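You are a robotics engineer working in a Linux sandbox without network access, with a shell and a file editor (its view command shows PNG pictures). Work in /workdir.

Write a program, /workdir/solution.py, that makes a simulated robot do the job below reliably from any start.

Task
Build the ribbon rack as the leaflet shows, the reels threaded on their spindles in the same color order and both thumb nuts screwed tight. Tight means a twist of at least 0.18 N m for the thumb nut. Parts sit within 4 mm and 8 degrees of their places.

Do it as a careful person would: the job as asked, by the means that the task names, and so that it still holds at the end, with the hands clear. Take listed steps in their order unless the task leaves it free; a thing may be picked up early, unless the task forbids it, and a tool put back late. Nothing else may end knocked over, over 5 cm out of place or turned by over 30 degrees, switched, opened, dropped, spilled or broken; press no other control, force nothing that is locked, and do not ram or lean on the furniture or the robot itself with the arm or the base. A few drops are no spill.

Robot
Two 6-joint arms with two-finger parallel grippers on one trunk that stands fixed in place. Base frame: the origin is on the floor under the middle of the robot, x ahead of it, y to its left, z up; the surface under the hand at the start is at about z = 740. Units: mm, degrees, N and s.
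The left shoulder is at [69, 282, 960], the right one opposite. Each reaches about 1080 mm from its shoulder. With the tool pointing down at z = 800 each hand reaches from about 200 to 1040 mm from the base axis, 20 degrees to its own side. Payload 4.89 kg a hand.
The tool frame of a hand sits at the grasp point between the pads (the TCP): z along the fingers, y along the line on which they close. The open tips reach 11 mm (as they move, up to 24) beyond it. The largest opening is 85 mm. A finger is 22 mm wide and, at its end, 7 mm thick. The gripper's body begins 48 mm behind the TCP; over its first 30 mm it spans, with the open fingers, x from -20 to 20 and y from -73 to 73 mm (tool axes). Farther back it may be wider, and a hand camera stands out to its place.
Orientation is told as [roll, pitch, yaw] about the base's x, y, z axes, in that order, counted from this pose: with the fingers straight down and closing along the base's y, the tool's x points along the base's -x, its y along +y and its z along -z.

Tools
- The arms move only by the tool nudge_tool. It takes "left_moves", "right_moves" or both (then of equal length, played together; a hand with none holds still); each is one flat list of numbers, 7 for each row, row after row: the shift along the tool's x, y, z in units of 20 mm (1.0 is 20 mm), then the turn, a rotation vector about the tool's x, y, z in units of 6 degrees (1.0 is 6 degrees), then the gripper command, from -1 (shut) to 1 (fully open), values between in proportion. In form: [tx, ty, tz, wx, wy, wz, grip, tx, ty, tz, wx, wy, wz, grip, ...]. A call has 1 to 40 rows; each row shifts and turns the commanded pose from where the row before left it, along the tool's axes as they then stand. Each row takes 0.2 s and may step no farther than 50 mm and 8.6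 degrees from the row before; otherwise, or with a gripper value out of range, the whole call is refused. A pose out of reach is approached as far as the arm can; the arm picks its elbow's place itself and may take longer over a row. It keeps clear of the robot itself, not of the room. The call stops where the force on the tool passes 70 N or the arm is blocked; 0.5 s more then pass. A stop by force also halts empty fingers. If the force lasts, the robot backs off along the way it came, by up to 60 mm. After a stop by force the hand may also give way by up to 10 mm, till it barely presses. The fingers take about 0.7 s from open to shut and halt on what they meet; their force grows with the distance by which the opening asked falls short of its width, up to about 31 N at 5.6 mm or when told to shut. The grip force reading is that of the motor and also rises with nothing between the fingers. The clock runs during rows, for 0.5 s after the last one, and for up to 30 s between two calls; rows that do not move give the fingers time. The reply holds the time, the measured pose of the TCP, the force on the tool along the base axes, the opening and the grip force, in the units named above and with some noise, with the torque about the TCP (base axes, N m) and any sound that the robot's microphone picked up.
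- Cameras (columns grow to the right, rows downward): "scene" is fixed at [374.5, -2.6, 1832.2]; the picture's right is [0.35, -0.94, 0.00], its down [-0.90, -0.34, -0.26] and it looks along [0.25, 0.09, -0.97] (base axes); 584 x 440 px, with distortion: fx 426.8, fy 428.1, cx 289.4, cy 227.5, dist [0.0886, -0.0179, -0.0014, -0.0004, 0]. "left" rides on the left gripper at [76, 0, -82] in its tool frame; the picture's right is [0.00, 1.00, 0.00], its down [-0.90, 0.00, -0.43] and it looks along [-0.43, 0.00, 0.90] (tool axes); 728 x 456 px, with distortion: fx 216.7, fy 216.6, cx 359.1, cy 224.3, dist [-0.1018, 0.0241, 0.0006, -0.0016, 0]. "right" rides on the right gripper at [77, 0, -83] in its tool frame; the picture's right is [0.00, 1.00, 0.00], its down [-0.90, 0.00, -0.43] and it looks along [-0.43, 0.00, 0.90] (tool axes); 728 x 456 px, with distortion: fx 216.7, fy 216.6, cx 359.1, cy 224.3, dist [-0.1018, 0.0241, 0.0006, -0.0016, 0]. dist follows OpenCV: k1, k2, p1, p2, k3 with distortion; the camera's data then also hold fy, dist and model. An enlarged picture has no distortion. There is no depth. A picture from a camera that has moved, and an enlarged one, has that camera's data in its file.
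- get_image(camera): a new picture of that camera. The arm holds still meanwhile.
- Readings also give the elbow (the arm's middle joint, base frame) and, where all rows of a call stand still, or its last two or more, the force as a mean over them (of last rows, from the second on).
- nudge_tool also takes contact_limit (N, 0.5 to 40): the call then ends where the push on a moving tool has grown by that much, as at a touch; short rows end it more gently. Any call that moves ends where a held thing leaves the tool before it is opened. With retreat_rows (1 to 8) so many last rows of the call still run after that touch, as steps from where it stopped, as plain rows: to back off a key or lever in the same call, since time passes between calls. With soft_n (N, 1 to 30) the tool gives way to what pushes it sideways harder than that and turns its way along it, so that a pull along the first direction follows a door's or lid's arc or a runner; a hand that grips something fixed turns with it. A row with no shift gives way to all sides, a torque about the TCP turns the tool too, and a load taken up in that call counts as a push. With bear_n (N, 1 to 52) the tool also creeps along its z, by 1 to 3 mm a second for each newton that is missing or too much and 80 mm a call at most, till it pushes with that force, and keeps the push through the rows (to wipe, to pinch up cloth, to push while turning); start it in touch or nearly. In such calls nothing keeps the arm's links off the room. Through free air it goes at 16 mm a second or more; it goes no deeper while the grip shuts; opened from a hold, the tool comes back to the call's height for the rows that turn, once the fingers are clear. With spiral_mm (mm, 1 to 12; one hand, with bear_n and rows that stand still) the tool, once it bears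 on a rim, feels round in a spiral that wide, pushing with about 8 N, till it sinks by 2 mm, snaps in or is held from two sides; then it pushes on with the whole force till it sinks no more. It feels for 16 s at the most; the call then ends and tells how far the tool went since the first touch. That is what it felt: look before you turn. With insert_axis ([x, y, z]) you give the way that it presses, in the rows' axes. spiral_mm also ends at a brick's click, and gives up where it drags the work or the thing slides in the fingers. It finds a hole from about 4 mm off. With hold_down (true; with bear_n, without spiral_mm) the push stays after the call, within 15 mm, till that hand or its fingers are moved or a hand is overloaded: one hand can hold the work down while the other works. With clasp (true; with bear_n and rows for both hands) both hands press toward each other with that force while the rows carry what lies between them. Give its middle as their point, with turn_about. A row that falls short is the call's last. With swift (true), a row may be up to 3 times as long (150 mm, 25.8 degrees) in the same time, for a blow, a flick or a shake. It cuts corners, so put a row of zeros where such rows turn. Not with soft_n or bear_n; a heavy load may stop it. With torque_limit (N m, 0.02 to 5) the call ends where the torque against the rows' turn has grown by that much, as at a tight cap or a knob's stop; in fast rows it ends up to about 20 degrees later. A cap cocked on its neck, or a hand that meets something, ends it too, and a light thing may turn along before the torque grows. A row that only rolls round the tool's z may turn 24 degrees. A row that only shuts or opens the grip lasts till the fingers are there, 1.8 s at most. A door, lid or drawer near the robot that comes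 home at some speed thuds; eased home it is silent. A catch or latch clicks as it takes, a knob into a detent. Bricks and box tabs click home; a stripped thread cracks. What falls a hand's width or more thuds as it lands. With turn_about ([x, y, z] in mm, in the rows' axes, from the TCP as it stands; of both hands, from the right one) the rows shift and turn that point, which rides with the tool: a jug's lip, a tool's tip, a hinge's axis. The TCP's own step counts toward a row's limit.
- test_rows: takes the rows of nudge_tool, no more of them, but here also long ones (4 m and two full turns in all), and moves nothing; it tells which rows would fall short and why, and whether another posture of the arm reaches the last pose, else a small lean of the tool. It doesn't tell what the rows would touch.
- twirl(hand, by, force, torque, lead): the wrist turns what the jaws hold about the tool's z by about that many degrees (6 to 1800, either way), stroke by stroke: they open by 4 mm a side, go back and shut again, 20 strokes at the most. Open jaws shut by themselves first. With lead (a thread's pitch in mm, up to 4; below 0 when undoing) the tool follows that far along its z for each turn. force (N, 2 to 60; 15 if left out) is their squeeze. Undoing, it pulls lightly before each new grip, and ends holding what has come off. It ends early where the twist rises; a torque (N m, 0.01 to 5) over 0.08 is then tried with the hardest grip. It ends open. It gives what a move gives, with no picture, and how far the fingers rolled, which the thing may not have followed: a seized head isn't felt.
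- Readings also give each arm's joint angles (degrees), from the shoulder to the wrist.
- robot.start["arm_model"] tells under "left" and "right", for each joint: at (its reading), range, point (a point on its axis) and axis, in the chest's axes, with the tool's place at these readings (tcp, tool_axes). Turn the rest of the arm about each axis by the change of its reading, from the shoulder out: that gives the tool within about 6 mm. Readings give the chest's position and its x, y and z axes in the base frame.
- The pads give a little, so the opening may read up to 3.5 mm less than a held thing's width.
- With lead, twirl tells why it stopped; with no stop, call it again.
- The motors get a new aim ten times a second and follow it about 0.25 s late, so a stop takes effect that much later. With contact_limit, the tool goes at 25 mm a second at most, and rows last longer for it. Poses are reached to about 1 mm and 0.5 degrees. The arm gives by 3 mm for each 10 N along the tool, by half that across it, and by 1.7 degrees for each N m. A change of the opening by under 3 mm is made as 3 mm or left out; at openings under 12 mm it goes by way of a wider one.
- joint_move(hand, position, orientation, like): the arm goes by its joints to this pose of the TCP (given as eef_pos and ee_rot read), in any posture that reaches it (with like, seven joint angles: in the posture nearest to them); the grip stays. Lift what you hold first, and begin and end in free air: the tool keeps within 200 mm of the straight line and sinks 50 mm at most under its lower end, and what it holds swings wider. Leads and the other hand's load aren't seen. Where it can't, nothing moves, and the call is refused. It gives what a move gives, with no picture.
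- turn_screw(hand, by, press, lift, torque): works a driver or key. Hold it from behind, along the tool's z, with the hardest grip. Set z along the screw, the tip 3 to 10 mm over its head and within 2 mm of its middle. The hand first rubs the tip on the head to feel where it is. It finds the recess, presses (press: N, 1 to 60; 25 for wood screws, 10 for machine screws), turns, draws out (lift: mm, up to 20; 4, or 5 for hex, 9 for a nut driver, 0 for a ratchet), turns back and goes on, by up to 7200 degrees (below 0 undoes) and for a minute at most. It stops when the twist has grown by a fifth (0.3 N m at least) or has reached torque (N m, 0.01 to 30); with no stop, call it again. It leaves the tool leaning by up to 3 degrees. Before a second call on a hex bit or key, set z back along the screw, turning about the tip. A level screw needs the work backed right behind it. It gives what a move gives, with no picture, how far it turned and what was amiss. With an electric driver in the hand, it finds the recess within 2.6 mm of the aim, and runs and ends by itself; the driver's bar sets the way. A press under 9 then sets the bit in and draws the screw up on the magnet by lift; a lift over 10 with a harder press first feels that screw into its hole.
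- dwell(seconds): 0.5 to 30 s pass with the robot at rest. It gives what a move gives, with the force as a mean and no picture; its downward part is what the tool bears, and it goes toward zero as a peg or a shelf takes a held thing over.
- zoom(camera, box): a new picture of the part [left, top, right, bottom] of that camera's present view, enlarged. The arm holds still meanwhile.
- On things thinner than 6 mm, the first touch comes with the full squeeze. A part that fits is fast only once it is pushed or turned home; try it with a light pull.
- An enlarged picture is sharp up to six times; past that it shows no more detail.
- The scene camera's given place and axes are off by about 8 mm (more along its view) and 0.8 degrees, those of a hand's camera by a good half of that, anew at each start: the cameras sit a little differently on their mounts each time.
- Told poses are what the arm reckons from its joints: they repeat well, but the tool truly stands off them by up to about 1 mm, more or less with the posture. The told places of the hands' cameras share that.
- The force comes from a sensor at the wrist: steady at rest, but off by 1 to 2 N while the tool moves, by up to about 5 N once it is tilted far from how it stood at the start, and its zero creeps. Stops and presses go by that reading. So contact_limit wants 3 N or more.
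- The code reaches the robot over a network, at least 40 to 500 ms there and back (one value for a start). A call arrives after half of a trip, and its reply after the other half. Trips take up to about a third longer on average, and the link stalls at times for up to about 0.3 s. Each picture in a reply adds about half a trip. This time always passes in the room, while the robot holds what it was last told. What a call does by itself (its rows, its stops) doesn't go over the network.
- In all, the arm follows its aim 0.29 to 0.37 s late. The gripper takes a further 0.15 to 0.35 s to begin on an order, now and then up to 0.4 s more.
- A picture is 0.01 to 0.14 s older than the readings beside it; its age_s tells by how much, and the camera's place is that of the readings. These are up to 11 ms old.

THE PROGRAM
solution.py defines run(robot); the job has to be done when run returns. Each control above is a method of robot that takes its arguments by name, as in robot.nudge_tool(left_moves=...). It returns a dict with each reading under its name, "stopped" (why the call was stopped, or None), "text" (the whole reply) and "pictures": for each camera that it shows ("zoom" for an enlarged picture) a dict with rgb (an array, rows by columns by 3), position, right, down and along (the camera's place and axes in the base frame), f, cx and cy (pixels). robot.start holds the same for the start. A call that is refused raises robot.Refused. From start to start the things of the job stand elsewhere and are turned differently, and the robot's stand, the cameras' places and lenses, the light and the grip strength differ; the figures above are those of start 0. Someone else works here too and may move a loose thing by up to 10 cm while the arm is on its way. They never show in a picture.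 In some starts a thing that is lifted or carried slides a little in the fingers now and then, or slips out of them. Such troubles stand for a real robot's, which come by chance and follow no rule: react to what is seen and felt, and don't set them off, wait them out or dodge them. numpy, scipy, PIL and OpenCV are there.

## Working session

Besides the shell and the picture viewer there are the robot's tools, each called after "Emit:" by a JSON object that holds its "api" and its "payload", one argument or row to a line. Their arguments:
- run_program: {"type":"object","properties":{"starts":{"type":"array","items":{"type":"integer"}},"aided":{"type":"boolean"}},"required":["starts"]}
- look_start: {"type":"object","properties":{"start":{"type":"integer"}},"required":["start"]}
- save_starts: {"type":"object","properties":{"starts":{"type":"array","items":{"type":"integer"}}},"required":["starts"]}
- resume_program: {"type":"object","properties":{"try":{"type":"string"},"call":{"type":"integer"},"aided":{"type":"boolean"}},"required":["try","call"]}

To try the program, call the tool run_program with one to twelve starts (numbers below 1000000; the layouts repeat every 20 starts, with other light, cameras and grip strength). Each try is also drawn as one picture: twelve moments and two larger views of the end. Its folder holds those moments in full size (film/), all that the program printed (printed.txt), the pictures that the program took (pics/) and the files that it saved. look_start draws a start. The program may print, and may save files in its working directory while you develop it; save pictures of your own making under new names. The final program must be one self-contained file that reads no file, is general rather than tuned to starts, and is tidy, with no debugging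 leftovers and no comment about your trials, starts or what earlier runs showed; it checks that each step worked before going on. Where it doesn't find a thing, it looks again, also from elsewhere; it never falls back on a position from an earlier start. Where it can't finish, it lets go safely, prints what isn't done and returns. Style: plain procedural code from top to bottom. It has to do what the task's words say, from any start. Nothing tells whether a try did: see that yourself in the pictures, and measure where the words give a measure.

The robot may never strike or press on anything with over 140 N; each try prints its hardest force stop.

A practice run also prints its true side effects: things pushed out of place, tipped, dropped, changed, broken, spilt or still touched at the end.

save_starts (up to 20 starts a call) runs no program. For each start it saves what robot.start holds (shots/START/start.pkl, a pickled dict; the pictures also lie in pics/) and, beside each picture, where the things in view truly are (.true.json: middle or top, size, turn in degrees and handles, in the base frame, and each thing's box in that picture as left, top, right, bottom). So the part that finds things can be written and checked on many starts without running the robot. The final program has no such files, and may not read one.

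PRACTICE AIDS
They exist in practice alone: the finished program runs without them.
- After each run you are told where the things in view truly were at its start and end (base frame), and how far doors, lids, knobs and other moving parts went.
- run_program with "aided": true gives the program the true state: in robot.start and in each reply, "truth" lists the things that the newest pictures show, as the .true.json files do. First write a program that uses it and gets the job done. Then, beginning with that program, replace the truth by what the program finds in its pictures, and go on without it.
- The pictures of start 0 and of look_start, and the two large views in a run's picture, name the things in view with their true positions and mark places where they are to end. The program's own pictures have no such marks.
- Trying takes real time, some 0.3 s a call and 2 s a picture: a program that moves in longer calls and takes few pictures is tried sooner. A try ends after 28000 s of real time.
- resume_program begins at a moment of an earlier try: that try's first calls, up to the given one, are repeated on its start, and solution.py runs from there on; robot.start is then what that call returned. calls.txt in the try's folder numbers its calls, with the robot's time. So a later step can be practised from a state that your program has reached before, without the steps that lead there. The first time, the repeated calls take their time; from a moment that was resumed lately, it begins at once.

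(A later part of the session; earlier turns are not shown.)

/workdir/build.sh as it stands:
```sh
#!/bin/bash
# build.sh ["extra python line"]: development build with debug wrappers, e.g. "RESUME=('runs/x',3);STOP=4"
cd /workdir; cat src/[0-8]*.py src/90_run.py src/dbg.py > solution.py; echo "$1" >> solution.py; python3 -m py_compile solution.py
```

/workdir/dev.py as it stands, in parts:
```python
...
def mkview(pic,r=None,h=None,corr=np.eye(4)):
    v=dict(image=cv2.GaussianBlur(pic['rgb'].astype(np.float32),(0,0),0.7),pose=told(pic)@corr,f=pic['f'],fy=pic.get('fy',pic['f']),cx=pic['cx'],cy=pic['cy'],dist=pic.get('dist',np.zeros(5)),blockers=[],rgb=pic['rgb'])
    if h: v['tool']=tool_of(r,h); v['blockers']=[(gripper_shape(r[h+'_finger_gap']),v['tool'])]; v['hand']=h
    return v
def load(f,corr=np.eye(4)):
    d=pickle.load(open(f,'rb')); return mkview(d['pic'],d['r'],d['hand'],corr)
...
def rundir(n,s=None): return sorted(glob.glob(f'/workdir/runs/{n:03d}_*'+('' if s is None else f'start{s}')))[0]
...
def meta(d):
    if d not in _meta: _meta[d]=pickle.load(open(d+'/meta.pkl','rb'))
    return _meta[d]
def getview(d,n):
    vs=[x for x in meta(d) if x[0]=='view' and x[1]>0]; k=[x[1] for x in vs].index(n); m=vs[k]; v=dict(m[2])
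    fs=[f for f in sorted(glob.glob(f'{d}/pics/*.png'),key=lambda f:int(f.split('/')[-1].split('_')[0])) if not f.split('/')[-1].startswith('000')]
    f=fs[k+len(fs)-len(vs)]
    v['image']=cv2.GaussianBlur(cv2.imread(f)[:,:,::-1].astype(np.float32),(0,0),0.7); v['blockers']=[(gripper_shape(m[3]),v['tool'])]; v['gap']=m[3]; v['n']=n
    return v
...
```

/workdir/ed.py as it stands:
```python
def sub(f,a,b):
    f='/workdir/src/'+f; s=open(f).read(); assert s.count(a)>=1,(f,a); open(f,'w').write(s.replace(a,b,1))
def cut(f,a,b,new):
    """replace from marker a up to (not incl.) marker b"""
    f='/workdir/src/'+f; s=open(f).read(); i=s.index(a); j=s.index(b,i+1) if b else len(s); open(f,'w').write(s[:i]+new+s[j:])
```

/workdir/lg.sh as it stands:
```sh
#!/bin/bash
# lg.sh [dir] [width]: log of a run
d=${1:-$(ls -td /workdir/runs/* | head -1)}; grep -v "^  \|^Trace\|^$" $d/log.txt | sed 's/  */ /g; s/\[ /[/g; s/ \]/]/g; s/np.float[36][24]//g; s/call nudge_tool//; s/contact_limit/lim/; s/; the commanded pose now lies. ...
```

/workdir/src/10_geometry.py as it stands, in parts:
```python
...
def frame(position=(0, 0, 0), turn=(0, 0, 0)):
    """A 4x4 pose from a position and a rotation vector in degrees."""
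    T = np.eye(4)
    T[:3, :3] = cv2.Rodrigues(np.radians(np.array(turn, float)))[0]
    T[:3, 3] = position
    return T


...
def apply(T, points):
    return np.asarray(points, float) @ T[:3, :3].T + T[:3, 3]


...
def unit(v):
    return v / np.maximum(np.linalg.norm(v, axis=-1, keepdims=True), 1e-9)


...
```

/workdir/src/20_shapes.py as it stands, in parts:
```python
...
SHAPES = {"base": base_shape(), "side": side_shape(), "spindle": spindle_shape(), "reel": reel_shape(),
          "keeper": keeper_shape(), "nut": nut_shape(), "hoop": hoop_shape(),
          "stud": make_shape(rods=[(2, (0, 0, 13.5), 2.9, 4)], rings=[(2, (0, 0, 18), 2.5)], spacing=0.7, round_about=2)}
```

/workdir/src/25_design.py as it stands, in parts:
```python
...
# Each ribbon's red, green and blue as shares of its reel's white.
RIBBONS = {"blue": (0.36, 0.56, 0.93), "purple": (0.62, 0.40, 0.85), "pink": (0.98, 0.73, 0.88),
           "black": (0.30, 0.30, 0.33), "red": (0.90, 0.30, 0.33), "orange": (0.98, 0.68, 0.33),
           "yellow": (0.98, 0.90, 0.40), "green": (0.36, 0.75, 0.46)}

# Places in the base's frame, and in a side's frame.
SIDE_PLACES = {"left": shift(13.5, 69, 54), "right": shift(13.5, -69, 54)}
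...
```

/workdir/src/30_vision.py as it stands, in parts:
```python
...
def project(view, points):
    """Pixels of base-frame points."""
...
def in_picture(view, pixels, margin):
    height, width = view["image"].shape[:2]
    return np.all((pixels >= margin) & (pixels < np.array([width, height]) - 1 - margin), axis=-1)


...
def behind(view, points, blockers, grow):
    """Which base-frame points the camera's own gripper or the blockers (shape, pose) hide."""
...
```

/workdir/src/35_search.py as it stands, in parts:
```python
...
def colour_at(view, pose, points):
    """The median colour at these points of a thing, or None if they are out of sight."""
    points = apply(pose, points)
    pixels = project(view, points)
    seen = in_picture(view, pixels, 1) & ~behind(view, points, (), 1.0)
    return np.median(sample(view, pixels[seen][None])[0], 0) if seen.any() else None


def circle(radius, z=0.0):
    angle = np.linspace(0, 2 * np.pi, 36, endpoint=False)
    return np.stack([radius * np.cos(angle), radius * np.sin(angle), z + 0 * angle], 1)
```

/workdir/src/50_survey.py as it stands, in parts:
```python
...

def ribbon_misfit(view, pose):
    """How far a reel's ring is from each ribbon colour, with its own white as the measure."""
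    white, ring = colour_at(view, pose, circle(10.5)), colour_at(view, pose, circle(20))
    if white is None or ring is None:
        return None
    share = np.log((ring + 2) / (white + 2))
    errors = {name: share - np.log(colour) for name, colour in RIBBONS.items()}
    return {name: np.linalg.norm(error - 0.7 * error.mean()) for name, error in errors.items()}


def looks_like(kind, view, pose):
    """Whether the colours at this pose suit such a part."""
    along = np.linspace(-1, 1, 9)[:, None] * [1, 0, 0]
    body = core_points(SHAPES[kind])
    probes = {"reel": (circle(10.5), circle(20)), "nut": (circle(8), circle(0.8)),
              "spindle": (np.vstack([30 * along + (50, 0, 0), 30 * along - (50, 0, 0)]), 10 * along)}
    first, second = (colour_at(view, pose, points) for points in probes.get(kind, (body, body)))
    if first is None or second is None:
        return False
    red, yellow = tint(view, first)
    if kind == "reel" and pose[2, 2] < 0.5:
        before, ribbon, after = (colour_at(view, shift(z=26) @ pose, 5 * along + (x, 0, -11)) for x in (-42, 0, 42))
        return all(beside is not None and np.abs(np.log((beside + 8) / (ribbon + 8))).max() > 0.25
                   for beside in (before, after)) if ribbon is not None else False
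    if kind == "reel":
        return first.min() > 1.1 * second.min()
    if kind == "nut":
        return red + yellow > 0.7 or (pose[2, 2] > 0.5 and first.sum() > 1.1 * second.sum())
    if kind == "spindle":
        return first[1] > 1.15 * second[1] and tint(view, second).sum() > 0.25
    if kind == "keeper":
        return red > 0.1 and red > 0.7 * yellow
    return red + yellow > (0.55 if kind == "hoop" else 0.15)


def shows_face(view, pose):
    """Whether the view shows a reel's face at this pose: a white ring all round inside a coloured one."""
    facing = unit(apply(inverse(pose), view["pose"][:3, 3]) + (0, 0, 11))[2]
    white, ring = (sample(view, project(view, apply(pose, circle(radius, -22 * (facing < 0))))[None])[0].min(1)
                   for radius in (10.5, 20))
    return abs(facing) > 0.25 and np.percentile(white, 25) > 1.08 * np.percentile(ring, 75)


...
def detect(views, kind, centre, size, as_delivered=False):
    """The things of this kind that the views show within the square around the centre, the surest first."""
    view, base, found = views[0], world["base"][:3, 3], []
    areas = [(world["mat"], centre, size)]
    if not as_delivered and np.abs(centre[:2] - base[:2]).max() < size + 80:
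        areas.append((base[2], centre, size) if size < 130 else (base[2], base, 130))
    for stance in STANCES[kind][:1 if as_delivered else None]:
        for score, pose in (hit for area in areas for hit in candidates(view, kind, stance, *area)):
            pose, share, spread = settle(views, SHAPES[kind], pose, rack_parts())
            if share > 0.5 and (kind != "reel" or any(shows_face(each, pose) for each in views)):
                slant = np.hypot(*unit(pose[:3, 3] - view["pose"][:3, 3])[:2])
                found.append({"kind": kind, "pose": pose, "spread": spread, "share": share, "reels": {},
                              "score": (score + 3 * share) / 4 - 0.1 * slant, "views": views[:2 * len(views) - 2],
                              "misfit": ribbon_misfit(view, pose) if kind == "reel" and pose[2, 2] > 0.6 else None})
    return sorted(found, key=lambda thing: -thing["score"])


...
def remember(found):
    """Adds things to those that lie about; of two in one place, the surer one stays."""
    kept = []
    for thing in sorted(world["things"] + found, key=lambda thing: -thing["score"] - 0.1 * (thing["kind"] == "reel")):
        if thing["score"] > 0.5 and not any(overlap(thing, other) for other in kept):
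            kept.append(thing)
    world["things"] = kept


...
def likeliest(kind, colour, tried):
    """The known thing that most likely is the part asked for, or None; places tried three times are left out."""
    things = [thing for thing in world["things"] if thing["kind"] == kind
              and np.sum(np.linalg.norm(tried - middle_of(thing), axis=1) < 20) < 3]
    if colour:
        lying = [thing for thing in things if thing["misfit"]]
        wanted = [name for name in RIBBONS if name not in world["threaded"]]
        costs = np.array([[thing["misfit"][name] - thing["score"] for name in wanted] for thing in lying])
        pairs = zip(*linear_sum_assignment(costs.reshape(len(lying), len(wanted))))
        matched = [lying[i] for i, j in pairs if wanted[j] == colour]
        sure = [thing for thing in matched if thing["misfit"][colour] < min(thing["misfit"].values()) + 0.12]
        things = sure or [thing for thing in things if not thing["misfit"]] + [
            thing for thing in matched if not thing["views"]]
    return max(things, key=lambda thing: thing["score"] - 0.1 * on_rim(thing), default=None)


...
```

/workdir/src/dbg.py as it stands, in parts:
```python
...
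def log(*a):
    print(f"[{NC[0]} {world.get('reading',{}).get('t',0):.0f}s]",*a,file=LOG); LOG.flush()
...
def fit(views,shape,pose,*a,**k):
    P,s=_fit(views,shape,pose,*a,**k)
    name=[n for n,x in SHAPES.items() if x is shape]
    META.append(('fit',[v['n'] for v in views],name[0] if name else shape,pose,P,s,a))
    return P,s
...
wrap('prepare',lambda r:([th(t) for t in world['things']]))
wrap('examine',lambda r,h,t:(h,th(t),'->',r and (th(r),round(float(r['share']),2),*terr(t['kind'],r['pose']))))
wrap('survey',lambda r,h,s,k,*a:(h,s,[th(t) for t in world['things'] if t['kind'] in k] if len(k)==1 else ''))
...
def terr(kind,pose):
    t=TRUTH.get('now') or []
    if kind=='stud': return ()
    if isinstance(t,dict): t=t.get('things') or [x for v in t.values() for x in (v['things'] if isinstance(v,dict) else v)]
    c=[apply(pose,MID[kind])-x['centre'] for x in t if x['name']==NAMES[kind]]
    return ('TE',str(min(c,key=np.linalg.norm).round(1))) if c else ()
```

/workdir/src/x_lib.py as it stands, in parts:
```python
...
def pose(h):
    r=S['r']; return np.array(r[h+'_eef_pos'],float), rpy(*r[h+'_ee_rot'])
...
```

View /workdir/v/m.png

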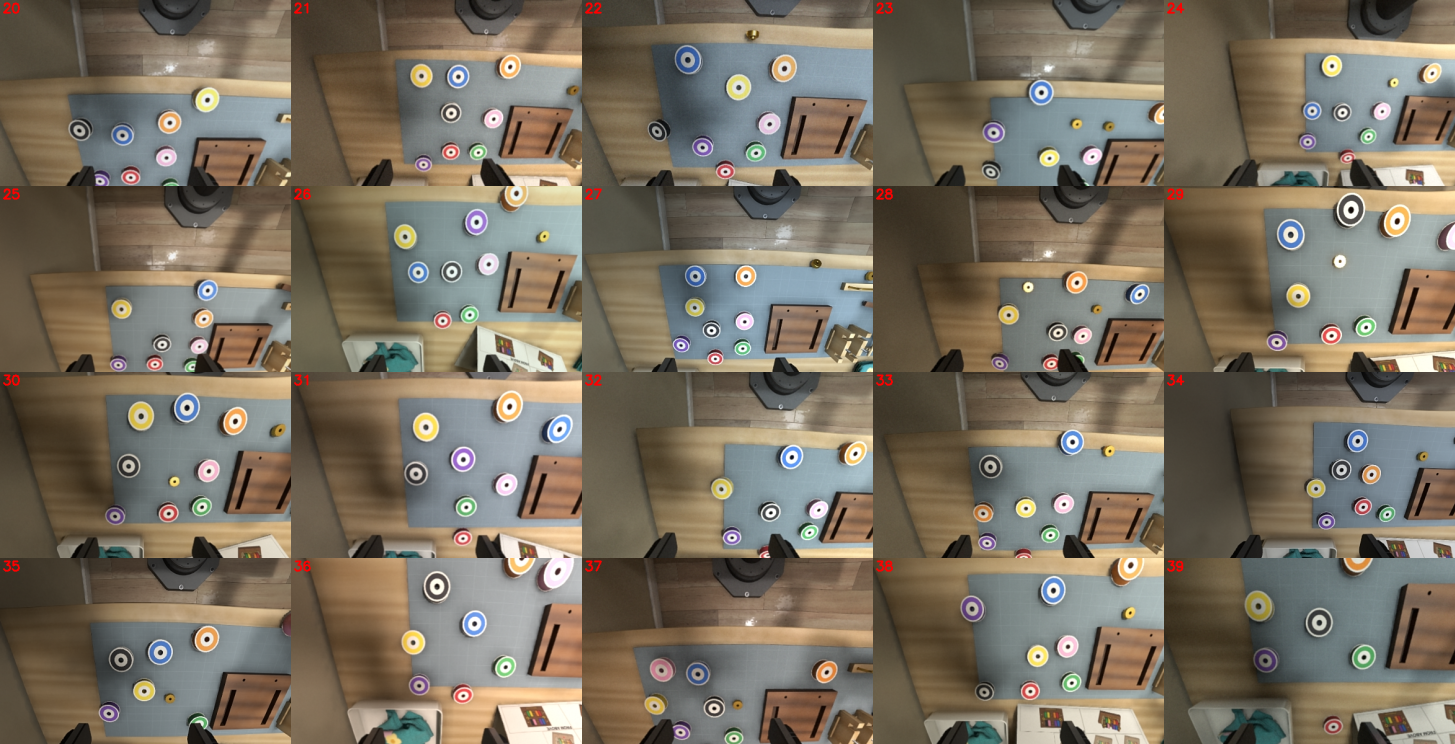

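```bash
cd /workdir && cat > t9.py <<'E'
from dev import *
import sys
for n in map(int,sys.argv[1:]):
  d=rundir(n); done=set()
  for m in meta(d):
    if m[0]=='fit' and m[2]=='reel' and len(m[1])==3 and m[5]>0.7 and m[4][2,2]>0.8:
        o=[]
        for k in m[1]:
            v=getview(d,k); w,r=colour_at(v,m[4],circle(10.5)),colour_at(v,m[4],circle(20)); mf=ribbon_misfit(v,m[4]); s=sorted(mf,key=mf.get)
            o.append(f"w{w.max():3.0f} {(r+2)/(w+2)} {s[0][:3]}{mf[s[0]]:.2f} {s[1][:3]}{mf[s[1]]:.2f}")
        print(n,*o,sep=' | ')
E
python3 t9.py 25; ls runs | tr '\n' ' '
```

```text
25 | w233 [0.57 0.39 0.83] pur0.06 pin0.48 | w155 [0.54 0.37 0.81] pur0.07 pin0.51 | w227 [0.52 0.35 0.77] pur0.09 pin0.53
25 | w255 [0.33 0.57 0.93] blu0.09 pur0.73 | w135 [0.3  0.52 0.96] blu0.15 pur0.76 | w161 [0.32 0.54 0.97] blu0.13 pur0.74
25 | w238 [1.05 0.73 0.9 ] pin0.05 pur0.46 | w197 [1.03 0.69 0.88] pin0.07 pur0.45 | w250 [1.   0.69 0.86] pin0.05 pur0.45
25 | w221 [0.25 0.25 0.28] bla0.09 gre0.63 | w132 [0.22 0.23 0.25] bla0.15 gre0.67 | w 86 [0.4  0.42 0.49] bla0.19 pin0.44
25 | w224 [1.01 0.62 0.29] ora0.12 yel0.33 | w255 [1.   0.8  0.43] yel0.14 ora0.19 | w216 [1.01 0.62 0.28] ora0.16 yel0.35
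002_start1 003_start3 004_start11 005_start11 006_start12 006_start3 007_start11 008_start11 009_start11 010_start11 011_start11 012_start11 013_start11 014_start3 015_start3 016_start3 017_start3 018_start3 019_start3 020_start3 021_start3 022_start3 023_start3 024_start3 025_start23 
```

```bash
cd /workdir && cat > t8.py <<'E'
from dev import *
import json
R=[]
for s in range(40):
    st=pickle.load(open(f'shots/{s}/start.pkl','rb'))
    for h in ('right',):
        v=mkview(st['pictures'][h],st,h)
        for t in json.load(open(f'shots/{s}/pics/000_{h}.true.json'))['things']:
            if t['name']!='ribbon reel' or t['tilt']>3 or 'box' not in t: continue
            P=frame(np.add(t['centre'],(0,0,11)))
            if not in_picture(v,project(v,apply(P,circle(28))),3).all() or behind(v,apply(P,circle(28)),(),3).any(): continue
            P,sh=fit([v],SHAPES['reel'],P,(5,5,1,0,0,0),10); P,sh=fit([v],SHAPES['reel'],P,(2,2,1,0,0,0),3)
            if sh<0.5 or not shows_face(v,P): print('low',s,t['centre'],round(sh,2),shows_face(v,P)); continue
            R.append((s,colour_at(v,P,circle(10.5)),colour_at(v,P,circle(20)),ribbon_misfit(v,P)))
pickle.dump(R,open('v/cols.pkl','wb'))
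for c in RIBBONS:
    X=[(r[2]+2)/(r[1]+2) for r in R if min(r[3],key=r[3].get)==c and r[1].max()<248]
    M=[sorted(r[3].values())[1]-min(r[3].values()) for r in R if min(r[3],key=r[3].get)==c]
    print(c,len(X),len(M),np.median(X,0),np.min(X,0),np.max(X,0),np.sort(M)[:3])
E
python3 t8.py
```

```text
low 6 [583.0, -158.0, 759.0] 0.43 False
low 7 [844.0, -325.0, 759.0] 0.6 False
low 10 [640.0, -382.0, 759.0] 0.48 True
low 11 [896.0, -261.0, 751.0] 0.55 False
low 13 [785.0, -151.0, 759.0] 0.49 True
low 13 [582.0, -322.0, 759.0] 0.5 True
low 19 [575.0, -324.0, 759.0] 0.48 True
low 23 [746.0, -244.0, 759.0] 0.41 True
low 29 [475.0, 43.0, 759.0] 0.57 False
low 32 [729.0, -107.0, 759.0] 0.52 False
blue 22 34 [0.34 0.53 0.89] [0.3  0.5  0.84] [0.43 0.62 0.92] [0.4  0.44 0.45]
purple 28 29 [0.56 0.41 0.77] [0.52 0.36 0.74] [0.67 0.5  0.86] [0.07 0.12 0.12]
pink 17 35 [0.97 0.69 0.85] [0.66 0.44 0.46] [1.02 0.86 0.97] [0.   0.01 0.02]
black 23 31 [0.28 0.28 0.3 ] [0.25 0.25 0.25] [0.46 0.45 0.45] [0.16 0.3  0.32]
red 11 19 [0.81 0.38 0.39] [0.77 0.31 0.34] [0.83 0.45 0.46] [0.03 0.03 0.1 ]
orange 10 21 [0.97 0.65 0.35] [0.95 0.62 0.3 ] [0.99 0.69 0.42] [0.02 0.03 0.06]
yellow 31 49 [1.   0.92 0.4 ] [0.96 0.73 0.33] [1.04 0.97 0.59] [0.   0.01 0.02]
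green 15 31 [0.44 0.73 0.52] [0.37 0.68 0.44] [0.54 0.79 0.6 ] [0.13 0.19 0.2 ]
```

```bash
cd /workdir && cat > t8b.py <<'E'
import pickle,numpy as np
np.set_printoptions(precision=2,suppress=True,linewidth=170)
R=pickle.load(open('v/cols.pkl','rb'))
RIB={"blue": (0.34, 0.55, 0.92), "purple": (0.57, 0.40, 0.81), "pink": (1.0, 0.71, 0.87),
           "black": (0.27, 0.27, 0.30), "red": (0.85, 0.30, 0.32), "orange": (0.99, 0.64, 0.31),
           "yellow": (1.0, 0.91, 0.39), "green": (0.37, 0.73, 0.46)}
def mis(white,ring,k,pen):
    gains=np.arange(1,1.6 if white.max()>248 else 1.01,0.05)[:,None]
    out={}
    for n,c in RIB.items():
        e=np.log((ring+2)/(np.minimum(gains*white*c,255)+2))
        out[n]=(np.linalg.norm(e-k*e.mean(1,keepdims=True),axis=1)+pen*(gains[:,0]-1)).min()
    return out
for k,pen in((0.7,0.1),(0.5,0.1),(0.3,0.1),(0.3,0.2),(0,0.1)):
    C=[(r[0],mis(r[1],r[2],k,pen),r) for r in R]
    lab=[(s,min(m,key=m.get)) for s,m,r in C]
    dup=[l for l in set(lab) if lab.count(l)>1]
    print(k,pen,len(dup),dup,{c:sum(l[1]==c for l in lab) for c in RIB})
for s,m,r in C:
    o=sorted(m,key=m.get)
    if m[o[1]]-m[o[0]]<0.1: print(s,r[1],r[2],o[:2],round(m[o[0]],2),round(m[o[1]],2))
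E
python3 t8b.py
```

```text
0.7 0.1 8 [(10, 'pink'), (15, 'yellow'), (22, 'yellow'), (19, 'pink'), (24, 'yellow'), (25, 'yellow'), (2, 'yellow'), (4, 'yellow')] {'blue': 34, 'purple': 32, 'pink': 31, 'black': 31, 'red': 20, 'orange': 26, 'yellow': 44, 'green': 31}
0.5 0.1 8 [(10, 'pink'), (15, 'yellow'), (22, 'yellow'), (19, 'pink'), (24, 'yellow'), (25, 'yellow'), (2, 'yellow'), (4, 'yellow')] {'blue': 34, 'purple': 32, 'pink': 30, 'black': 31, 'red': 21, 'orange': 26, 'yellow': 44, 'green': 31}
0.3 0.1 10 [(10, 'pink'), (15, 'yellow'), (22, 'yellow'), (19, 'pink'), (24, 'yellow'), (7, 'green'), (25, 'yellow'), (2, 'yellow'), (4, 'yellow'), (23, 'orange')] {'blue': 34, 'purple': 32, 'pink': 30, 'black': 30, 'red': 21, 'orange': 27, 'yellow': 43, 'green': 32}
0.3 0.2 9 [(10, 'pink'), (15, 'yellow'), (22, 'yellow'), (19, 'pink'), (24, 'yellow'), (7, 'green'), (25, 'yellow'), (2, 'yellow'), (4, 'yellow')] {'blue': 34, 'purple': 32, 'pink': 30, 'black': 30, 'red': 21, 'orange': 26, 'yellow': 44, 'green': 32}
0 0.1 10 [(15, 'yellow'), (22, 'yellow'), (19, 'pink'), (24, 'yellow'), (7, 'green'), (25, 'yellow'), (2, 'yellow'), (10, 'orange'), (4, 'yellow'), (23, 'orange')] {'blue': 34, 'purple': 32, 'pink': 29, 'black': 30, 'red': 20, 'orange': 29, 'yellow': 43, 'green': 32}
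1 [238.03 217.01 206.09] [197.33  95.82  94.35] ['red', 'orange'] 0.51 0.56
2 [209.77 184.93 186.17] [167.51  79.85  85.1 ] ['red', 'orange'] 0.5 0.58
3 [245.28 234.46 220.59] [234.52 159.67  91.62] ['orange', 'yellow'] 0.29 0.3
5 [245.16 216.6  212.08] [199.5   93.56  95.49] ['red', 'orange'] 0.49 0.57
5 [249.26 240.68 235.38] [240.36 180.4  109.42] ['orange', 'yellow'] 0.21 0.26
6 [252.03 219.18 200.48] [253.31 206.7   79.3 ] ['yellow', 'orange'] 0.04 0.14
7 [254.57 253.21 243.95] [248.93 185.35 106.56] ['orange', 'yellow'] 0.17 0.24
7 [254.17 252.44 223.99] [251.81 237.64 115.28] ['yellow', 'orange'] 0.1 0.14
10 [228.82 208.82 204.91] [192.81 102.44 105.61] ['orange', 'purple'] 0.58 0.62
10 [253.06 245.18 236.96] [245.23 175.58 107.01] ['orange', 'yellow'] 0.21 0.28
13 [237.17 225.92 202.1 ] [235.72 214.37 118.09] ['yellow', 'pink'] 0.4 0.49
15 [254.15 254.08 252.35] [253.03 213.74 130.62] ['yellow', 'orange'] 0.21 0.21
15 [254.32 254.33 249.37] [253.38 253.07 126.35] ['yellow', 'orange'] 0.04 0.08
18 [254.88 254.81 246.78] [252.11 244.04 109.  ] ['yellow', 'orange'] 0.06 0.08
20 [240.26 240.16 236.89] [235.   165.73  89.38] ['orange', 'yellow'] 0.21 0.28
23 [254.89 253.62 246.51] [249.73 194.72 117.82] ['orange', 'yellow'] 0.21 0.26
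23 [249.16 249.95 230.95] [246.36 234.86 110.06] ['orange', 'yellow'] 0.1 0.11
24 [254.74 254.   247.07] [250.59 216.55 142.17] ['yellow', 'orange'] 0.21 0.28
24 [254.11 250.85 234.71] [252.49 233.97  99.84] ['yellow', 'orange'] 0.05 0.09
25 [244.04 212.84 203.34] [206.27  99.61  97.54] ['orange', 'red'] 0.55 0.59
31 [250.22 241.78 232.71] [253.57 222.42  81.82] ['yellow', 'orange'] 0.1 0.19
32 [254.66 254.41 252.68] [251.01 199.92 100.88] ['orange', 'yellow'] 0.06 0.15
33 [250.27 246.17 228.51] [247.92 228.18  97.68] ['yellow', 'orange'] 0.06 0.09
36 [252.93 231.58 210.88] [253.26 211.97  73.94] ['yellow', 'orange'] 0.1 0.19
38 [252.54 245.67 226.38] [251.49 228.73  95.42] ['yellow', 'orange'] 0.05 0.09
```

```bash
cd /workdir && cat > t8b.py <<'E'
import pickle,numpy as np
np.set_printoptions(precision=2,suppress=True,linewidth=170)
R=pickle.load(open('v/cols.pkl','rb'))
RIB={"blue": (0.34, 0.55, 0.92), "purple": (0.57, 0.40, 0.81), "pink": (1.0, 0.71, 0.87),
           "black": (0.27, 0.27, 0.30), "red": (0.85, 0.32, 0.33), "orange": (0.99, 0.69, 0.33),
           "yellow": (1.0, 0.94, 0.39), "green": (0.39, 0.73, 0.47)}
u=lambda v:v/np.linalg.norm(v)
def mis(white,ring,k):
    d=1-ring/white
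    return {n:np.hypot(np.linalg.norm(u(d)-u(1-np.array(c))),k*(np.linalg.norm(d)-np.linalg.norm(1-np.array(c)))) for n,c in RIB.items()}
for k in(0.5,0,0.3):
    C=[(r[0],mis(r[1],r[2],k),r) for r in R]
    lab=[(s,min(m,key=m.get)) for s,m,r in C]
    dup=[l for l in set(lab) if lab.count(l)>1]
    print(k,len(dup),dup,{c:sum(l[1]==c for l in lab) for c in RIB})
for s,m,r in C:
    o=sorted(m,key=m.get)
    if m[o[1]]-m[o[0]]<0.15: print(s,r[1],r[2],o[:2],round(m[o[0]],2),round(m[o[1]],2))
for c in RIB: print(c,np.percentile([m[c] for s,m,r in C if min(m,key=m.get)==c],[50,90,100]),np.median([u(1-r[2]/r[1]) for s,m,r in C if min(m,key=m.get)==c],0),u(1-np.array(RIB[c])))
E
python3 t8b.py
```

```text
0.5 0 [] {'blue': 34, 'purple': 32, 'pink': 27, 'black': 31, 'red': 24, 'orange': 32, 'yellow': 38, 'green': 31}
0 0 [] {'blue': 34, 'purple': 32, 'pink': 27, 'black': 31, 'red': 24, 'orange': 32, 'yellow': 38, 'green': 31}
0.3 0 [] {'blue': 34, 'purple': 32, 'pink': 27, 'black': 31, 'red': 24, 'orange': 32, 'yellow': 38, 'green': 31}
15 [254.15 254.08 252.35] [253.03 213.74 130.62] ['orange', 'yellow'] 0.13 0.22
24 [254.74 254.   247.07] [250.59 216.55 142.17] ['orange', 'yellow'] 0.13 0.24
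32 [254.66 254.41 252.68] [251.01 199.92 100.88] ['orange', 'yellow'] 0.1 0.24
blue [0.05 0.09 0.1 ] [0.81 0.57 0.13] [0.82 0.56 0.1 ]
purple [0.07 0.1  0.11] [0.57 0.76 0.31] [0.56 0.79 0.25]
pink [0.1  0.29 0.35] [0.07 0.91 0.41] [0.   0.91 0.41]
black [0.02 0.04 0.09] [0.58 0.58 0.57] [0.59 0.59 0.56]
red [0.07 0.11 0.16] [0.2  0.7  0.68] [0.16 0.7  0.69]
orange [0.06 0.1  0.13] [0.03 0.44 0.9 ] [0.01 0.42 0.91]
yellow [0.04 0.07 0.1 ] [0.   0.12 0.99] [0.  0.1 1. ]
green [0.05 0.11 0.18] [0.7  0.32 0.63] [0.72 0.32 0.62]
```

```bash
cd /workdir && python3 - <<'E'
from ed import *
cut('25_design.py','RIBBONS = {','# Places in','''RIBBONS = {"blue": (0.34, 0.55, 0.91), "purple": (0.57, 0.41, 0.79), "pink": (0.99, 0.71, 0.87),
           "black": (0.27, 0.27, 0.30), "red": (0.83, 0.32, 0.33), "orange": (0.99, 0.69, 0.33),
           "yellow": (1.00, 0.94, 0.39), "green": (0.39, 0.73, 0.47)}

''')
cut('50_survey.py','def ribbon_misfit','def looks_like','''def ribbon_misfit(views, pose):
    """How far a reel's ring is from each ribbon colour, by the light it takes from the reel's least glaring white."""
    seen = [(colour_at(view, pose, circle(10.5)), colour_at(view, pose, circle(20))) for view in views]
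    seen = [pair for pair in seen if pair[0] is not None and pair[1] is not None]
    if not seen or pose[2, 2] < 0.6:
        return None
    white, ring = min(seen, key=lambda pair: max(pair[0].max(), 235))
    taken = 1 - (ring + 1) / (white + 1)
    return {name: np.hypot(np.linalg.norm(unit(taken) - unit(1 - np.array(colour))),
                           0.4 * (np.linalg.norm(taken) - np.linalg.norm(1 - np.array(colour))))
            for name, colour in RIBBONS.items()}


''')
cut('50_survey.py','''            if share > 0.5 and (kind''','''    return sorted(found''','''            faced = kind == "reel" and any(shows_face(each, pose) for each in views)
            share += 0.12 * faced
            if share > 0.5 and (faced or kind != "reel" or pose[2, 2] > 0.6):
                slant = np.hypot(*unit(pose[:3, 3] - view["pose"][:3, 3])[:2])
                found.append({"kind": kind, "pose": pose, "spread": spread, "share": share, "reels": {},
                              "score": (score + 3 * share) / 4 - 0.1 * slant, "views": views[:2 * len(views) - 2],
                              "misfit": ribbon_misfit(views, pose) if kind == "reel" else None})
''')
sub('50_survey.py','''key=lambda thing: -thing["score"] - 0.1 * (thing["kind"] == "reel")):''','''key=lambda thing: -thing["score"]):''')
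sub('50_survey.py','''min(thing["misfit"].values()) + 0.12]''','''min(thing["misfit"].values()) + 0.08]''')
sub('50_survey.py','''return first.min() > 1.1 * second.min()''','''return (first / (second + 1)).max() > 1.06''')
sub('dbg.py',"""*terr(t['kind'],r['pose']))))""","""*terr(t['kind'],r['pose']),*[round(float(x),2) for x in sorted((r['misfit'] or {}).values())[:2]])))""")
E
grep -n "def likeliest" -A 16 src/50_survey.py; ./build.sh
```

```text
281:def likeliest(kind, colour, tried):
282-    """The known thing that most likely is the part asked for, or None; places tried three times are left out."""
283-    things = [thing for thing in world["things"] if thing["kind"] == kind
284-              and np.sum(np.linalg.norm(tried - middle_of(thing), axis=1) < 20) < 3]
285-    if colour:
286-        lying = [thing for thing in things if thing["misfit"]]
287-        wanted = [name for name in RIBBONS if name not in world["threaded"]]
288-        costs = np.array([[thing["misfit"][name] - thing["score"] for name in wanted] for thing in lying])
289-        pairs = zip(*linear_sum_assignment(costs.reshape(len(lying), len(wanted))))
290-        matched = [lying[i] for i, j in pairs if wanted[j] == colour]
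291-        sure = [thing for thing in matched if thing["misfit"][colour] < min(thing["misfit"].values()) + 0.08]
292-        things = sure or [thing for thing in things if not thing["misfit"]] + [
293-            thing for thing in matched if not thing["views"]]
294-    return max(things, key=lambda thing: thing["score"] - 0.1 * on_rim(thing), default=None)
295-
296-
297-def forget(thing):
```

Emit:
{"api": "run_program", "payload": {
  "starts": [43],
  "aided": true
}}

```text
start 43: the program ran to its end; ended at 1467 s after 546 calls; force stops 0; side effects: none; picture: runs/027_start43/film.png
truly, at the start (base frame, mm): rack base middle [785.0, -100.0, 759.0], turned -90.0 degrees; slotted side middle [825.0, 55.0, 793.0], turned -90.0 degrees; keeper strip middle [563.0, 237.0, 748.0], turned 8.0 degrees; slotted side middle [825.0, 115.0, 793.0], turned -90.0 degrees; keeper strip middle [720.0, 94.0, 756.0], turned -154.0 degrees; spindle middle [815.0, 236.0, 765.0], turned 90.0 degrees; ribbon reel middle [973.0, -363.0, 751.0], turned -146.0 degrees; ribbon reel middle [616.0, -70.0, 759.0], turned -24.0 degrees; ribbon reel middle [749.0, -371.0, 759.0], turned 31.0 degrees; ribbon reel middle [871.0, -251.0, 759.0], turned 104.0 degrees; spindle middle [815.0, 286.0, 765.0], turned 90.0 degrees; ribbon reel middle [574.0, -407.0, 757.0], turned -71.0 degrees; ribbon reel middle [670.0, -523.0, 759.0], turned 122.0 degrees; ribbon reel middle [746.0, -244.0, 759.0], turned 12.0 degrees; ribbon reel middle [799.0, -540.0, 757.0], turned 101.0 degrees; guide hoop middle [635.0, 85.0, 774.0], turned -90.0 degrees
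truly, at the end (base frame, mm): rack base middle [785.0, -100.0, 759.0], turned -90.0 degrees; slotted side middle [799.0, -31.0, 797.0], turned -90.0 degrees; keeper strip middle [799.0, -32.0, 825.0], turned -90.0 degrees; slotted side middle [798.0, -169.0, 797.0], turned -90.0 degrees; keeper strip middle [799.0, -169.0, 825.0], turned 90.0 degrees; spindle middle [763.0, -98.0, 805.0], turned -180.0 degrees; ribbon reel middle [763.0, -51.0, 803.0], turned -180.0 degrees; ribbon reel middle [763.0, -73.0, 803.0], turned -180.0 degrees; ribbon reel middle [763.0, -123.0, 803.0], turned -180.0 degrees; ribbon reel middle [763.0, -146.0, 803.0], turned -180.0 degrees; spindle middle [835.0, -100.0, 805.0], turned -180.0 degrees; ribbon reel middle [835.0, -53.0, 803.0], turned -180.0 degrees; ribbon reel middle [834.0, -75.0, 803.0], turned 0.0 degrees; ribbon reel middle [835.0, -125.0, 803.0], turned -180.0 degrees; ribbon reel middle [835.0, -148.0, 803.0], turned -180.0 degrees; guide hoop middle [712.0, -100.0, 778.0], turned -90.0 degrees
The ribbon rack is built.
```

```bash
cd /workdir; ./lg.sh "" 150 | grep -v "measure_held\|line_up\|{'lim'\|find_base\|pick \|calibrate\|survey" | sed 's/^\[\([0-9]*\) [0-9]*s\]/\1/' | head -120
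```

```text
0 === step 0 prepare ()
43 prepare reel/purple@669,-522,770 t0 0.88 nut@657,-211,762 t0 0.86 keeper@719,95,763 t0 0.83 reel/yellow@749,-371,770 t0 0.82 hoop@631,91,790
43 === step 1 fit_side ('right',)
49 examine right side@824,116,819 t0 0.72 -> ('side@824,115,820 t1 0.81', 0.89, 'TE', '[-0.7 0.5 0.1]')
63 lower high 0.24
69 sight_part side [-0.36 0.22 0.37 0.35 0.11 -0.55] 0.78 TE [-0.7 0.9 0.4]
69 === step 2 fit_side ('left',)
74 examine left side@824,56,819 t0 0.68 -> ('side@825,56,820 t0 0.77', 0.78, 'TE', '[-0.2 0.6 0.4]')
88 lower high 0.84
94 sight_part side [0.55 0.13 1. 0.01 0.38 0.08] 0.81 TE [-0.7 1.1 0.8]
94 === step 3 fit_spindle ('back',)
98 examine left spindle@816,287,759 t1 0.78 -> ('spindle@815,287,765 t0 0.83', 0.81, 'TE', '[-0.5 0.7 0.]')
109 examine right reel/purple@669,-522,770 t0 0.88 -> ('reel/purple@669,-522,770 t0 1.06', 1.1, 'TE', '[-0.8 0.5 -0.1]', 0.06, 0.36)
133 examine right reel/blue@571,-406,768 t10 0.79 -> ('reel/blue@570,-407,767 t12 1.02', 1.07, 'TE', '[-1.2 0.3 -0.7]', 0.15, 0.48)
159 examine right reel/pink@746,-243,770 t0 0.77 -> ('reel/pink@745,-244,770 t0 1.05', 1.1, 'TE', '[-0.6 0.5 -0.4]', 0.1, 0.51)
186 examine right reel/black@799,-540,772 t11 0.73 -> ('reel/black@798,-542,767 t13 1.01', 1.04, 'TE', '[-0.8 0.6 -0.4]', 0.04, 0.36)
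217 lower high -1.22
223 sight_part spindle [0.64 -0.46 1.08 -0. 0.27 -0.06] 0.83 TE [-0.7 1.3 0.5] 26.2 48.2 -24.8 -45.6
223 === step 4 fit_spindle ('front',)
227 examine left spindle@814,237,764 t0 0.73 -> ('spindle@814,237,765 t0 0.85', 0.84, 'TE', '[-0.5 1. 0.2]')
239 examine right reel/orange@615,-70,769 t0 0.74 -> ('reel/orange@615,-69,770 t0 1.06', 1.09, 'TE', '[-0.8 0.6 -0.]', 0.06, 0.37)
263 examine right reel/red@968,-364,770 t0 0.71 -> ('reel/red@972,-362,762 t0 0.99', 1.06, 'TE', '[-0.9 0.7 -0.1]', 0.07, 0.39)
291 examine right reel/yellow@749,-371,770 t0 0.82 -> ('reel/yellow@748,-370,770 t0 1.06', 1.1, 'TE', '[-0.6 0.5 0.]', 0.05, 0.3)
319 examine right reel/green@868,-257,781 t1 0.71 -> ('reel/green@870,-250,770 t0 1.03', 1.07, 'TE', '[-0.9 0.6 0.1]', 0.04, 0.32)
348 call dwell right {'seconds': 1.5} [430.5, -390.5, 987.5] F [0.3, -1.0, -1.0] gap 72.0 | 
348 SHORT left 9 [763.26 -98.71 879.34 0.22 -0.37 90.08] [764.2 -94.3 876.9 0.71 -0.55 89.9] [27.5, 61.7, 0.0, 34.5, 95.7, 90.7, 117.4]
348 SETBACK the left hand did not get there: it fell short
363 lower high -0.8
369 sight_part spindle [0.23 -0.68 -0.08 0. 0.15 0.02] 0.83 TE [0.9 0.3 -0.8] 25.6 48.3 -24.4 -45.7
369 === step 5 fit_keeper ('right',)
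374 examine right keeper@719,95,763 t0 0.83 -> ('keeper@719,95,763 t0 0.96', 1.0, 'TE', '[-0.6 0.7 -0.5]')
386 sight_part side [-0.57 0.25 0.21 0.45 0.03 -0.3] 0.91 TE [-0.7 0.7 0.7]
394 lower high 0.98
400 sight_part keeper [0.4 0.11 -0.81 0.58 0.34 -0.16] 0.94 TE [-0.3 0.7 -0.3]
400 === step 6 fit_keeper ('left',)
405 examine right keeper@580,234,760 t18 0.53 -> ('keeper@554,237,748 t90 0.85', 0.97, 'TE', '[-1.1 0.9 0.]')
422 hand_over left
428 sight_part side [0.05 -0.22 -0.13 -0.79 0.02 0.13] 0.88 TE [0.3 0.3 0.1]
434 lower high 1.05
440 sight_part keeper [0.39 -0.29 -0.19 -0.02 0.07 -0.09] 0.93 TE [-0.3 1.3 -0.3]
440 === step 7 fit_nut ('right',)
442 call dwell right {'seconds': 1.5} [429.1, -388.9, 986.2] F [0.8, -1.2, 0.4] gap 26.0 | 
442 SHORT left 18 [430. 390. 987.33 0. -0. 0.] [428. 388.7 981.7 -0.3 -0.8 -0.1] [-16.7, -17.0, 0.0, 128.5, 112.2, 89.5, -16.8]
442 SETBACK the left hand did not get there: it fell short
448 examine right nut@649,-305,771 t11 0.79 -> ('nut@649,-306,762 t0 0.91', 0.93)
460 sight_part stud [-0.33 -0.27 -0.03 0.01 -0. -0.] 0.91
466 lower high 0.4
467  right {'bear_n': 3} [797.4, -169.4, 865.0] F [0.2, -0.4, 2.3] gap 25.3 | 
468  right {'bear_n': 3} [797.2, -169.5, 864.1] F [4.1, -1.2, 2.0] gap 25.3 | 
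471 call twirl right {'hand': 'right', 'by': 1800, 'torque': 0.25, 'lead': 1.0} [798.6, -168.5, 862.4] F [-0.4, -1.2, -0.3] gap 38.4 | fingers
473 call twirl right {'hand': 'right', 'by': 1800, 'torque': 0.25, 'lead': 1.0} [798.5, -168.8, 862.3] F [0.5, -0.6, -0.3] gap 38.4 | fingers 
475 call twirl right {'hand': 'right', 'by': 1800, 'torque': 0.25, 'lead': 1.0} [797.6, -168.9, 865.5] F [0.6, -0.7, -0.3] gap 38.4 | fingers 
480 sight_part nut [-0. 0.16 -1.66 0.18 0.74 -0.] 0.91
480 === step 8 fit_nut ('left',)
484 examine right nut@658,-215,776 t16 0.78 -> ('nut@656,-211,762 t0 0.93', 0.95)
496 sight_part stud [0.79 -0.36 0.02 0.12 0. 0.] 0.92
502 lower high 0.1
503  right {'bear_n': 3} [797.3, -31.0, 865.0] F [0.6, -0.7, -0.7] gap 25.6 | 
504  right {'bear_n': 3} [797.5, -31.6, 864.3] F [0.4, -1.6, 2.8] gap 25.6 | 
507 call twirl right {'hand': 'right', 'by': 1800, 'torque': 0.25, 'lead': 1.0} [798.9, -31.6, 862.3] F [0.4, -0.9, -1.1] gap 38.4 | fingers r
509 call twirl right {'hand': 'right', 'by': 1800, 'torque': 0.25, 'lead': 1.0} [798.4, -31.0, 863.4] F [-0.5, -0.4, -1.0] gap 38.4 | fingers 
511 call twirl right {'hand': 'right', 'by': 1800, 'torque': 0.25, 'lead': 1.0} [798.7, -31.1, 863.9] F [-0.4, -0.5, -0.8] gap 38.4 | fingers 
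516 sight_part nut [0.17 0. -2.31 -0.25 0.63 0.] 0.82
516 === step 9 fit_hoop ()
520 examine right hoop@631,91,790 t0 0.81 -> ('hoop@635,86,797 t0 0.87', 0.84, 'TE', '[-0.5 0.7 -0.3]')
539 lower high 0.28
545 sight_part hoop [0.03 0.24 0.17 0.19 -0.04 0.32] 0.94 TE [-1. 0.4 0.6]
546 real time 1027.3080022335052
```

```bash
cd /workdir && grep -oh "the commanded pose now lies.*" runs/02*/log.txt | head -5; grep -n "^\[34[3-8] \|^\[44[0-2] " runs/027_start43/log.txt | cut -c1-260; grep twirl runs/027_start43/log.txt | cut -d'|' -f2 | cut -c1-200; ls runs/027_start43/film | tr '\n' ' '
```

```text
the commanded pose now lies on the row's line, as far along as the tool got
the commanded pose now lies on the row's line, as far along as the tool got
the commanded pose now lies on the row's line, as far along as the tool got
the commanded pose now lies on the row's line, as far along as the tool got
the commanded pose now lies on the row's line, as far along as the tool got
129:[346 745s] find_base [784.68 -98.65 769.76   0.     0.     0.17] 0.98
130:[348 750s]   call dwell right {'seconds': 1.5} [430.5, -390.5, 987.5] F [0.3, -1.0, -1.0] M [0.15, 0.07, -0.02] gap 72.0 | 
131:[348 750s] SHORT left 9 [763.26 -98.71 879.34   0.22  -0.37  90.08] [764.2  -94.3  876.9    0.71  -0.55  89.9 ] [27.5, 61.7, 0.0, 34.5, 95.7, 90.7, 117.4]
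132:[348 750s] SETBACK the left hand did not get there: it fell short
171:[440 943s] sight_part keeper [ 0.39 -0.29 -0.19 -0.02  0.07 -0.09] 0.93 TE [-0.3  1.3 -0.3]
172:[440 943s] === step 7 fit_nut ('right',)
173:[442 950s]   call dwell right {'seconds': 1.5} [429.1, -388.9, 986.2] F [0.8, -1.2, 0.4] M [0.16, 0.13, -0.01] gap 26.0 | 
174:[442 950s] SHORT left 18 [430.   390.   987.33   0.    -0.     0.  ] [428.  388.7 981.7  -0.3  -0.8  -0.1] [-16.7, -17.0, 0.0, 128.5, 112.2, 89.5, -16.8]
175:[442 950s] SETBACK the left hand did not get there: it fell short
 fingers rolled: 920.0 / strokes: 6
 fingers rolled: 900.0 / strokes: 6
 fingers rolled: 102.0 / strokes: 3 / stopped: the twist at the wrist rose to the torque asked for
 fingers rolled: 920.0 / strokes: 6
 fingers rolled: 900.0 / strokes: 6
 fingers rolled: 79.0 / strokes: 3 / stopped: the twist at the wrist rose to the torque asked for
00_0s.png 01_50s.png 02_99s.png 03_155s.png 04_218s.png 05_306s.png 06_480s.png 07_666s.png 08_875s.png 09_1073s.png 10_1294s.png 11_1467s.png 
```

View /workdir/runs/027_start43/film.png

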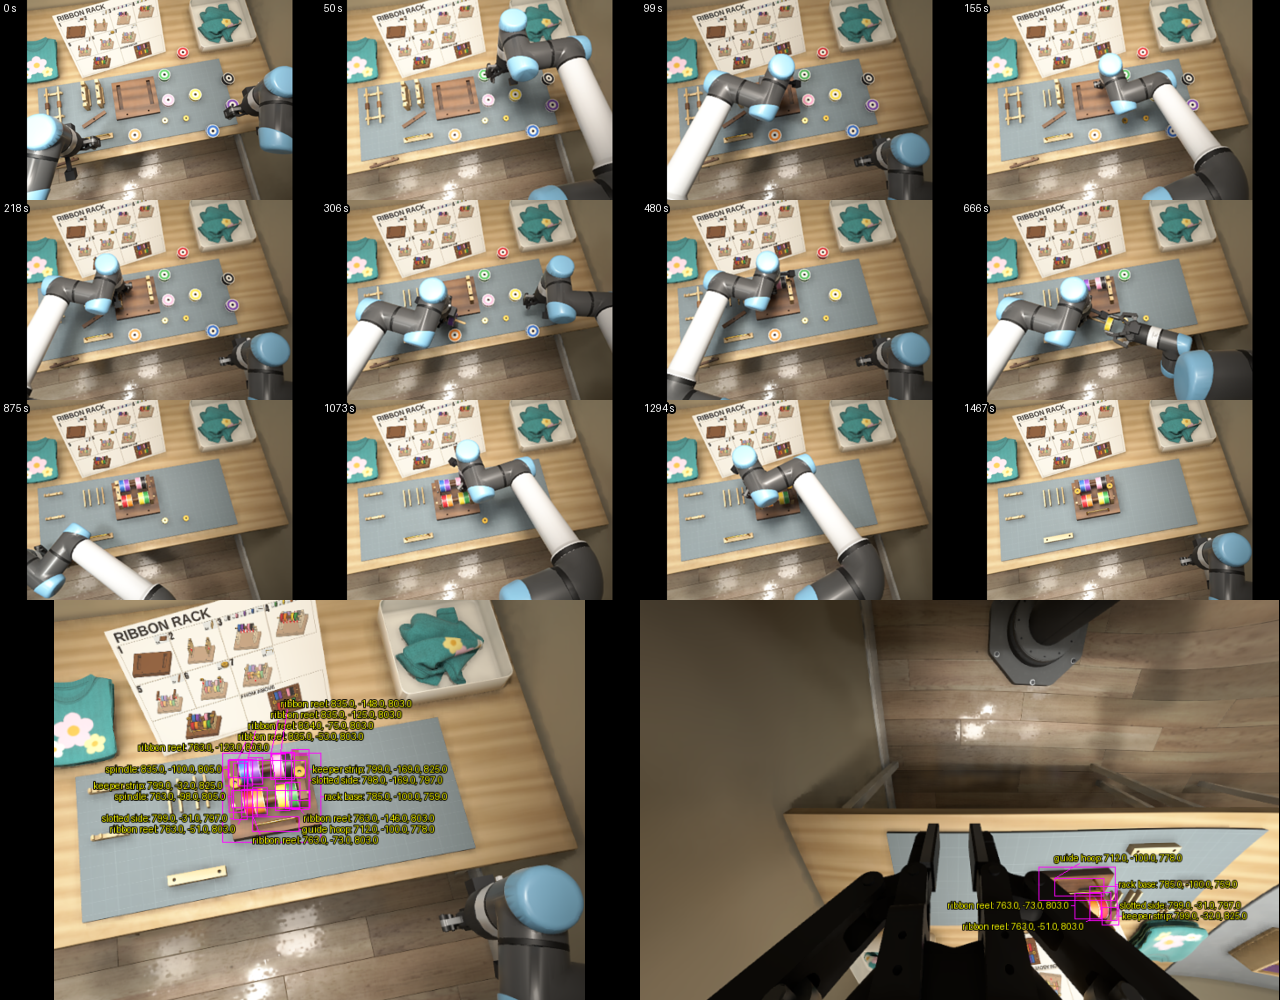

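```bash
cd /workdir && grep -h "touch" runs/02[3-7]*/log.txt | cut -d'|' -f2 | sed 's/[0-9]\+/N/g' | sort | uniq -c; grep -n "touch" runs/027_start43/log.txt | cut -c1-150 | head -30
```

```text
      6  stopped in row N (left hand): touch; the commanded pose now lies on the row's line, as far along as the tool got
     19  stopped in row N (right hand): touch; the commanded pose now lies on the row's line, as far along as the tool got
19:[63 164s]   call nudge_tool right {'contact_limit': 5.0} [794.6, -169.6, 815.9] F [0.3, -0.6, 0.4] M [0.07, 0.0, 0.01] gap 16.0 | stopped in row 19
30:[88 216s]   call nudge_tool left {'contact_limit': 5.0} [798.7, -30.9, 816.3] F [1.1, -0.2, 0.9] M [0.02, 0.13, 0.0] gap 16.0 | stopped in row 20 (
54:[149 338s]   call nudge_tool right {'contact_limit': 4} [644.4, -101.0, 887.4] F [0.5, -2.9, 0.8] M [0.01, 0.09, 0.27] gap 56.8 | stopped in row 7 
74:[202 446s]   call nudge_tool right {'contact_limit': 4} [644.9, -100.6, 885.7] F [0.9, -3.8, 0.6] M [0.07, 0.07, 0.36] gap 56.4 | stopped in row 7 
106:[282 618s]   call nudge_tool right {'contact_limit': 4} [645.2, -101.9, 887.3] F [0.2, -3.0, 1.0] M [0.02, 0.08, 0.26] gap 55.7 | stopped in row 7
127:[338 728s]   call nudge_tool right {'contact_limit': 4} [645.6, -101.0, 886.8] F [-0.5, -3.0, 0.8] M [0.0, 0.04, 0.15] gap 54.7 | stopped in row 7
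153:[394 848s]   call nudge_tool right {'contact_limit': 5.0} [798.0, -169.3, 848.6] F [0.4, -0.5, 1.2] M [0.07, 0.08, 0.01] gap 16.0 | stopped in row
169:[434 934s]   call nudge_tool left {'contact_limit': 5.0} [799.2, -31.1, 850.2] F [0.6, 0.0, 2.3] M [-0.03, 0.09, 0.0] gap 16.0 | stopped in row 21
184:[466 992s]   call nudge_tool right {'contact_limit': 3} [798.3, -169.3, 868.1] F [0.3, 0.6, -0.6] M [0.01, 0.07, 0.0] gap 25.3 | stopped in row 10
201:[502 1213s]   call nudge_tool right {'contact_limit': 3} [798.4, -31.3, 868.1] F [0.1, -0.4, 0.9] M [0.03, 0.0, -0.01] gap 26.0 | stopped in row 9
218:[539 1450s]   call nudge_tool right {'contact_limit': 5.0} [711.9, -100.6, 818.1] F [0.5, -0.8, 0.4] M [0.05, -0.04, -0.01] gap 6.1 | stopped in r
```

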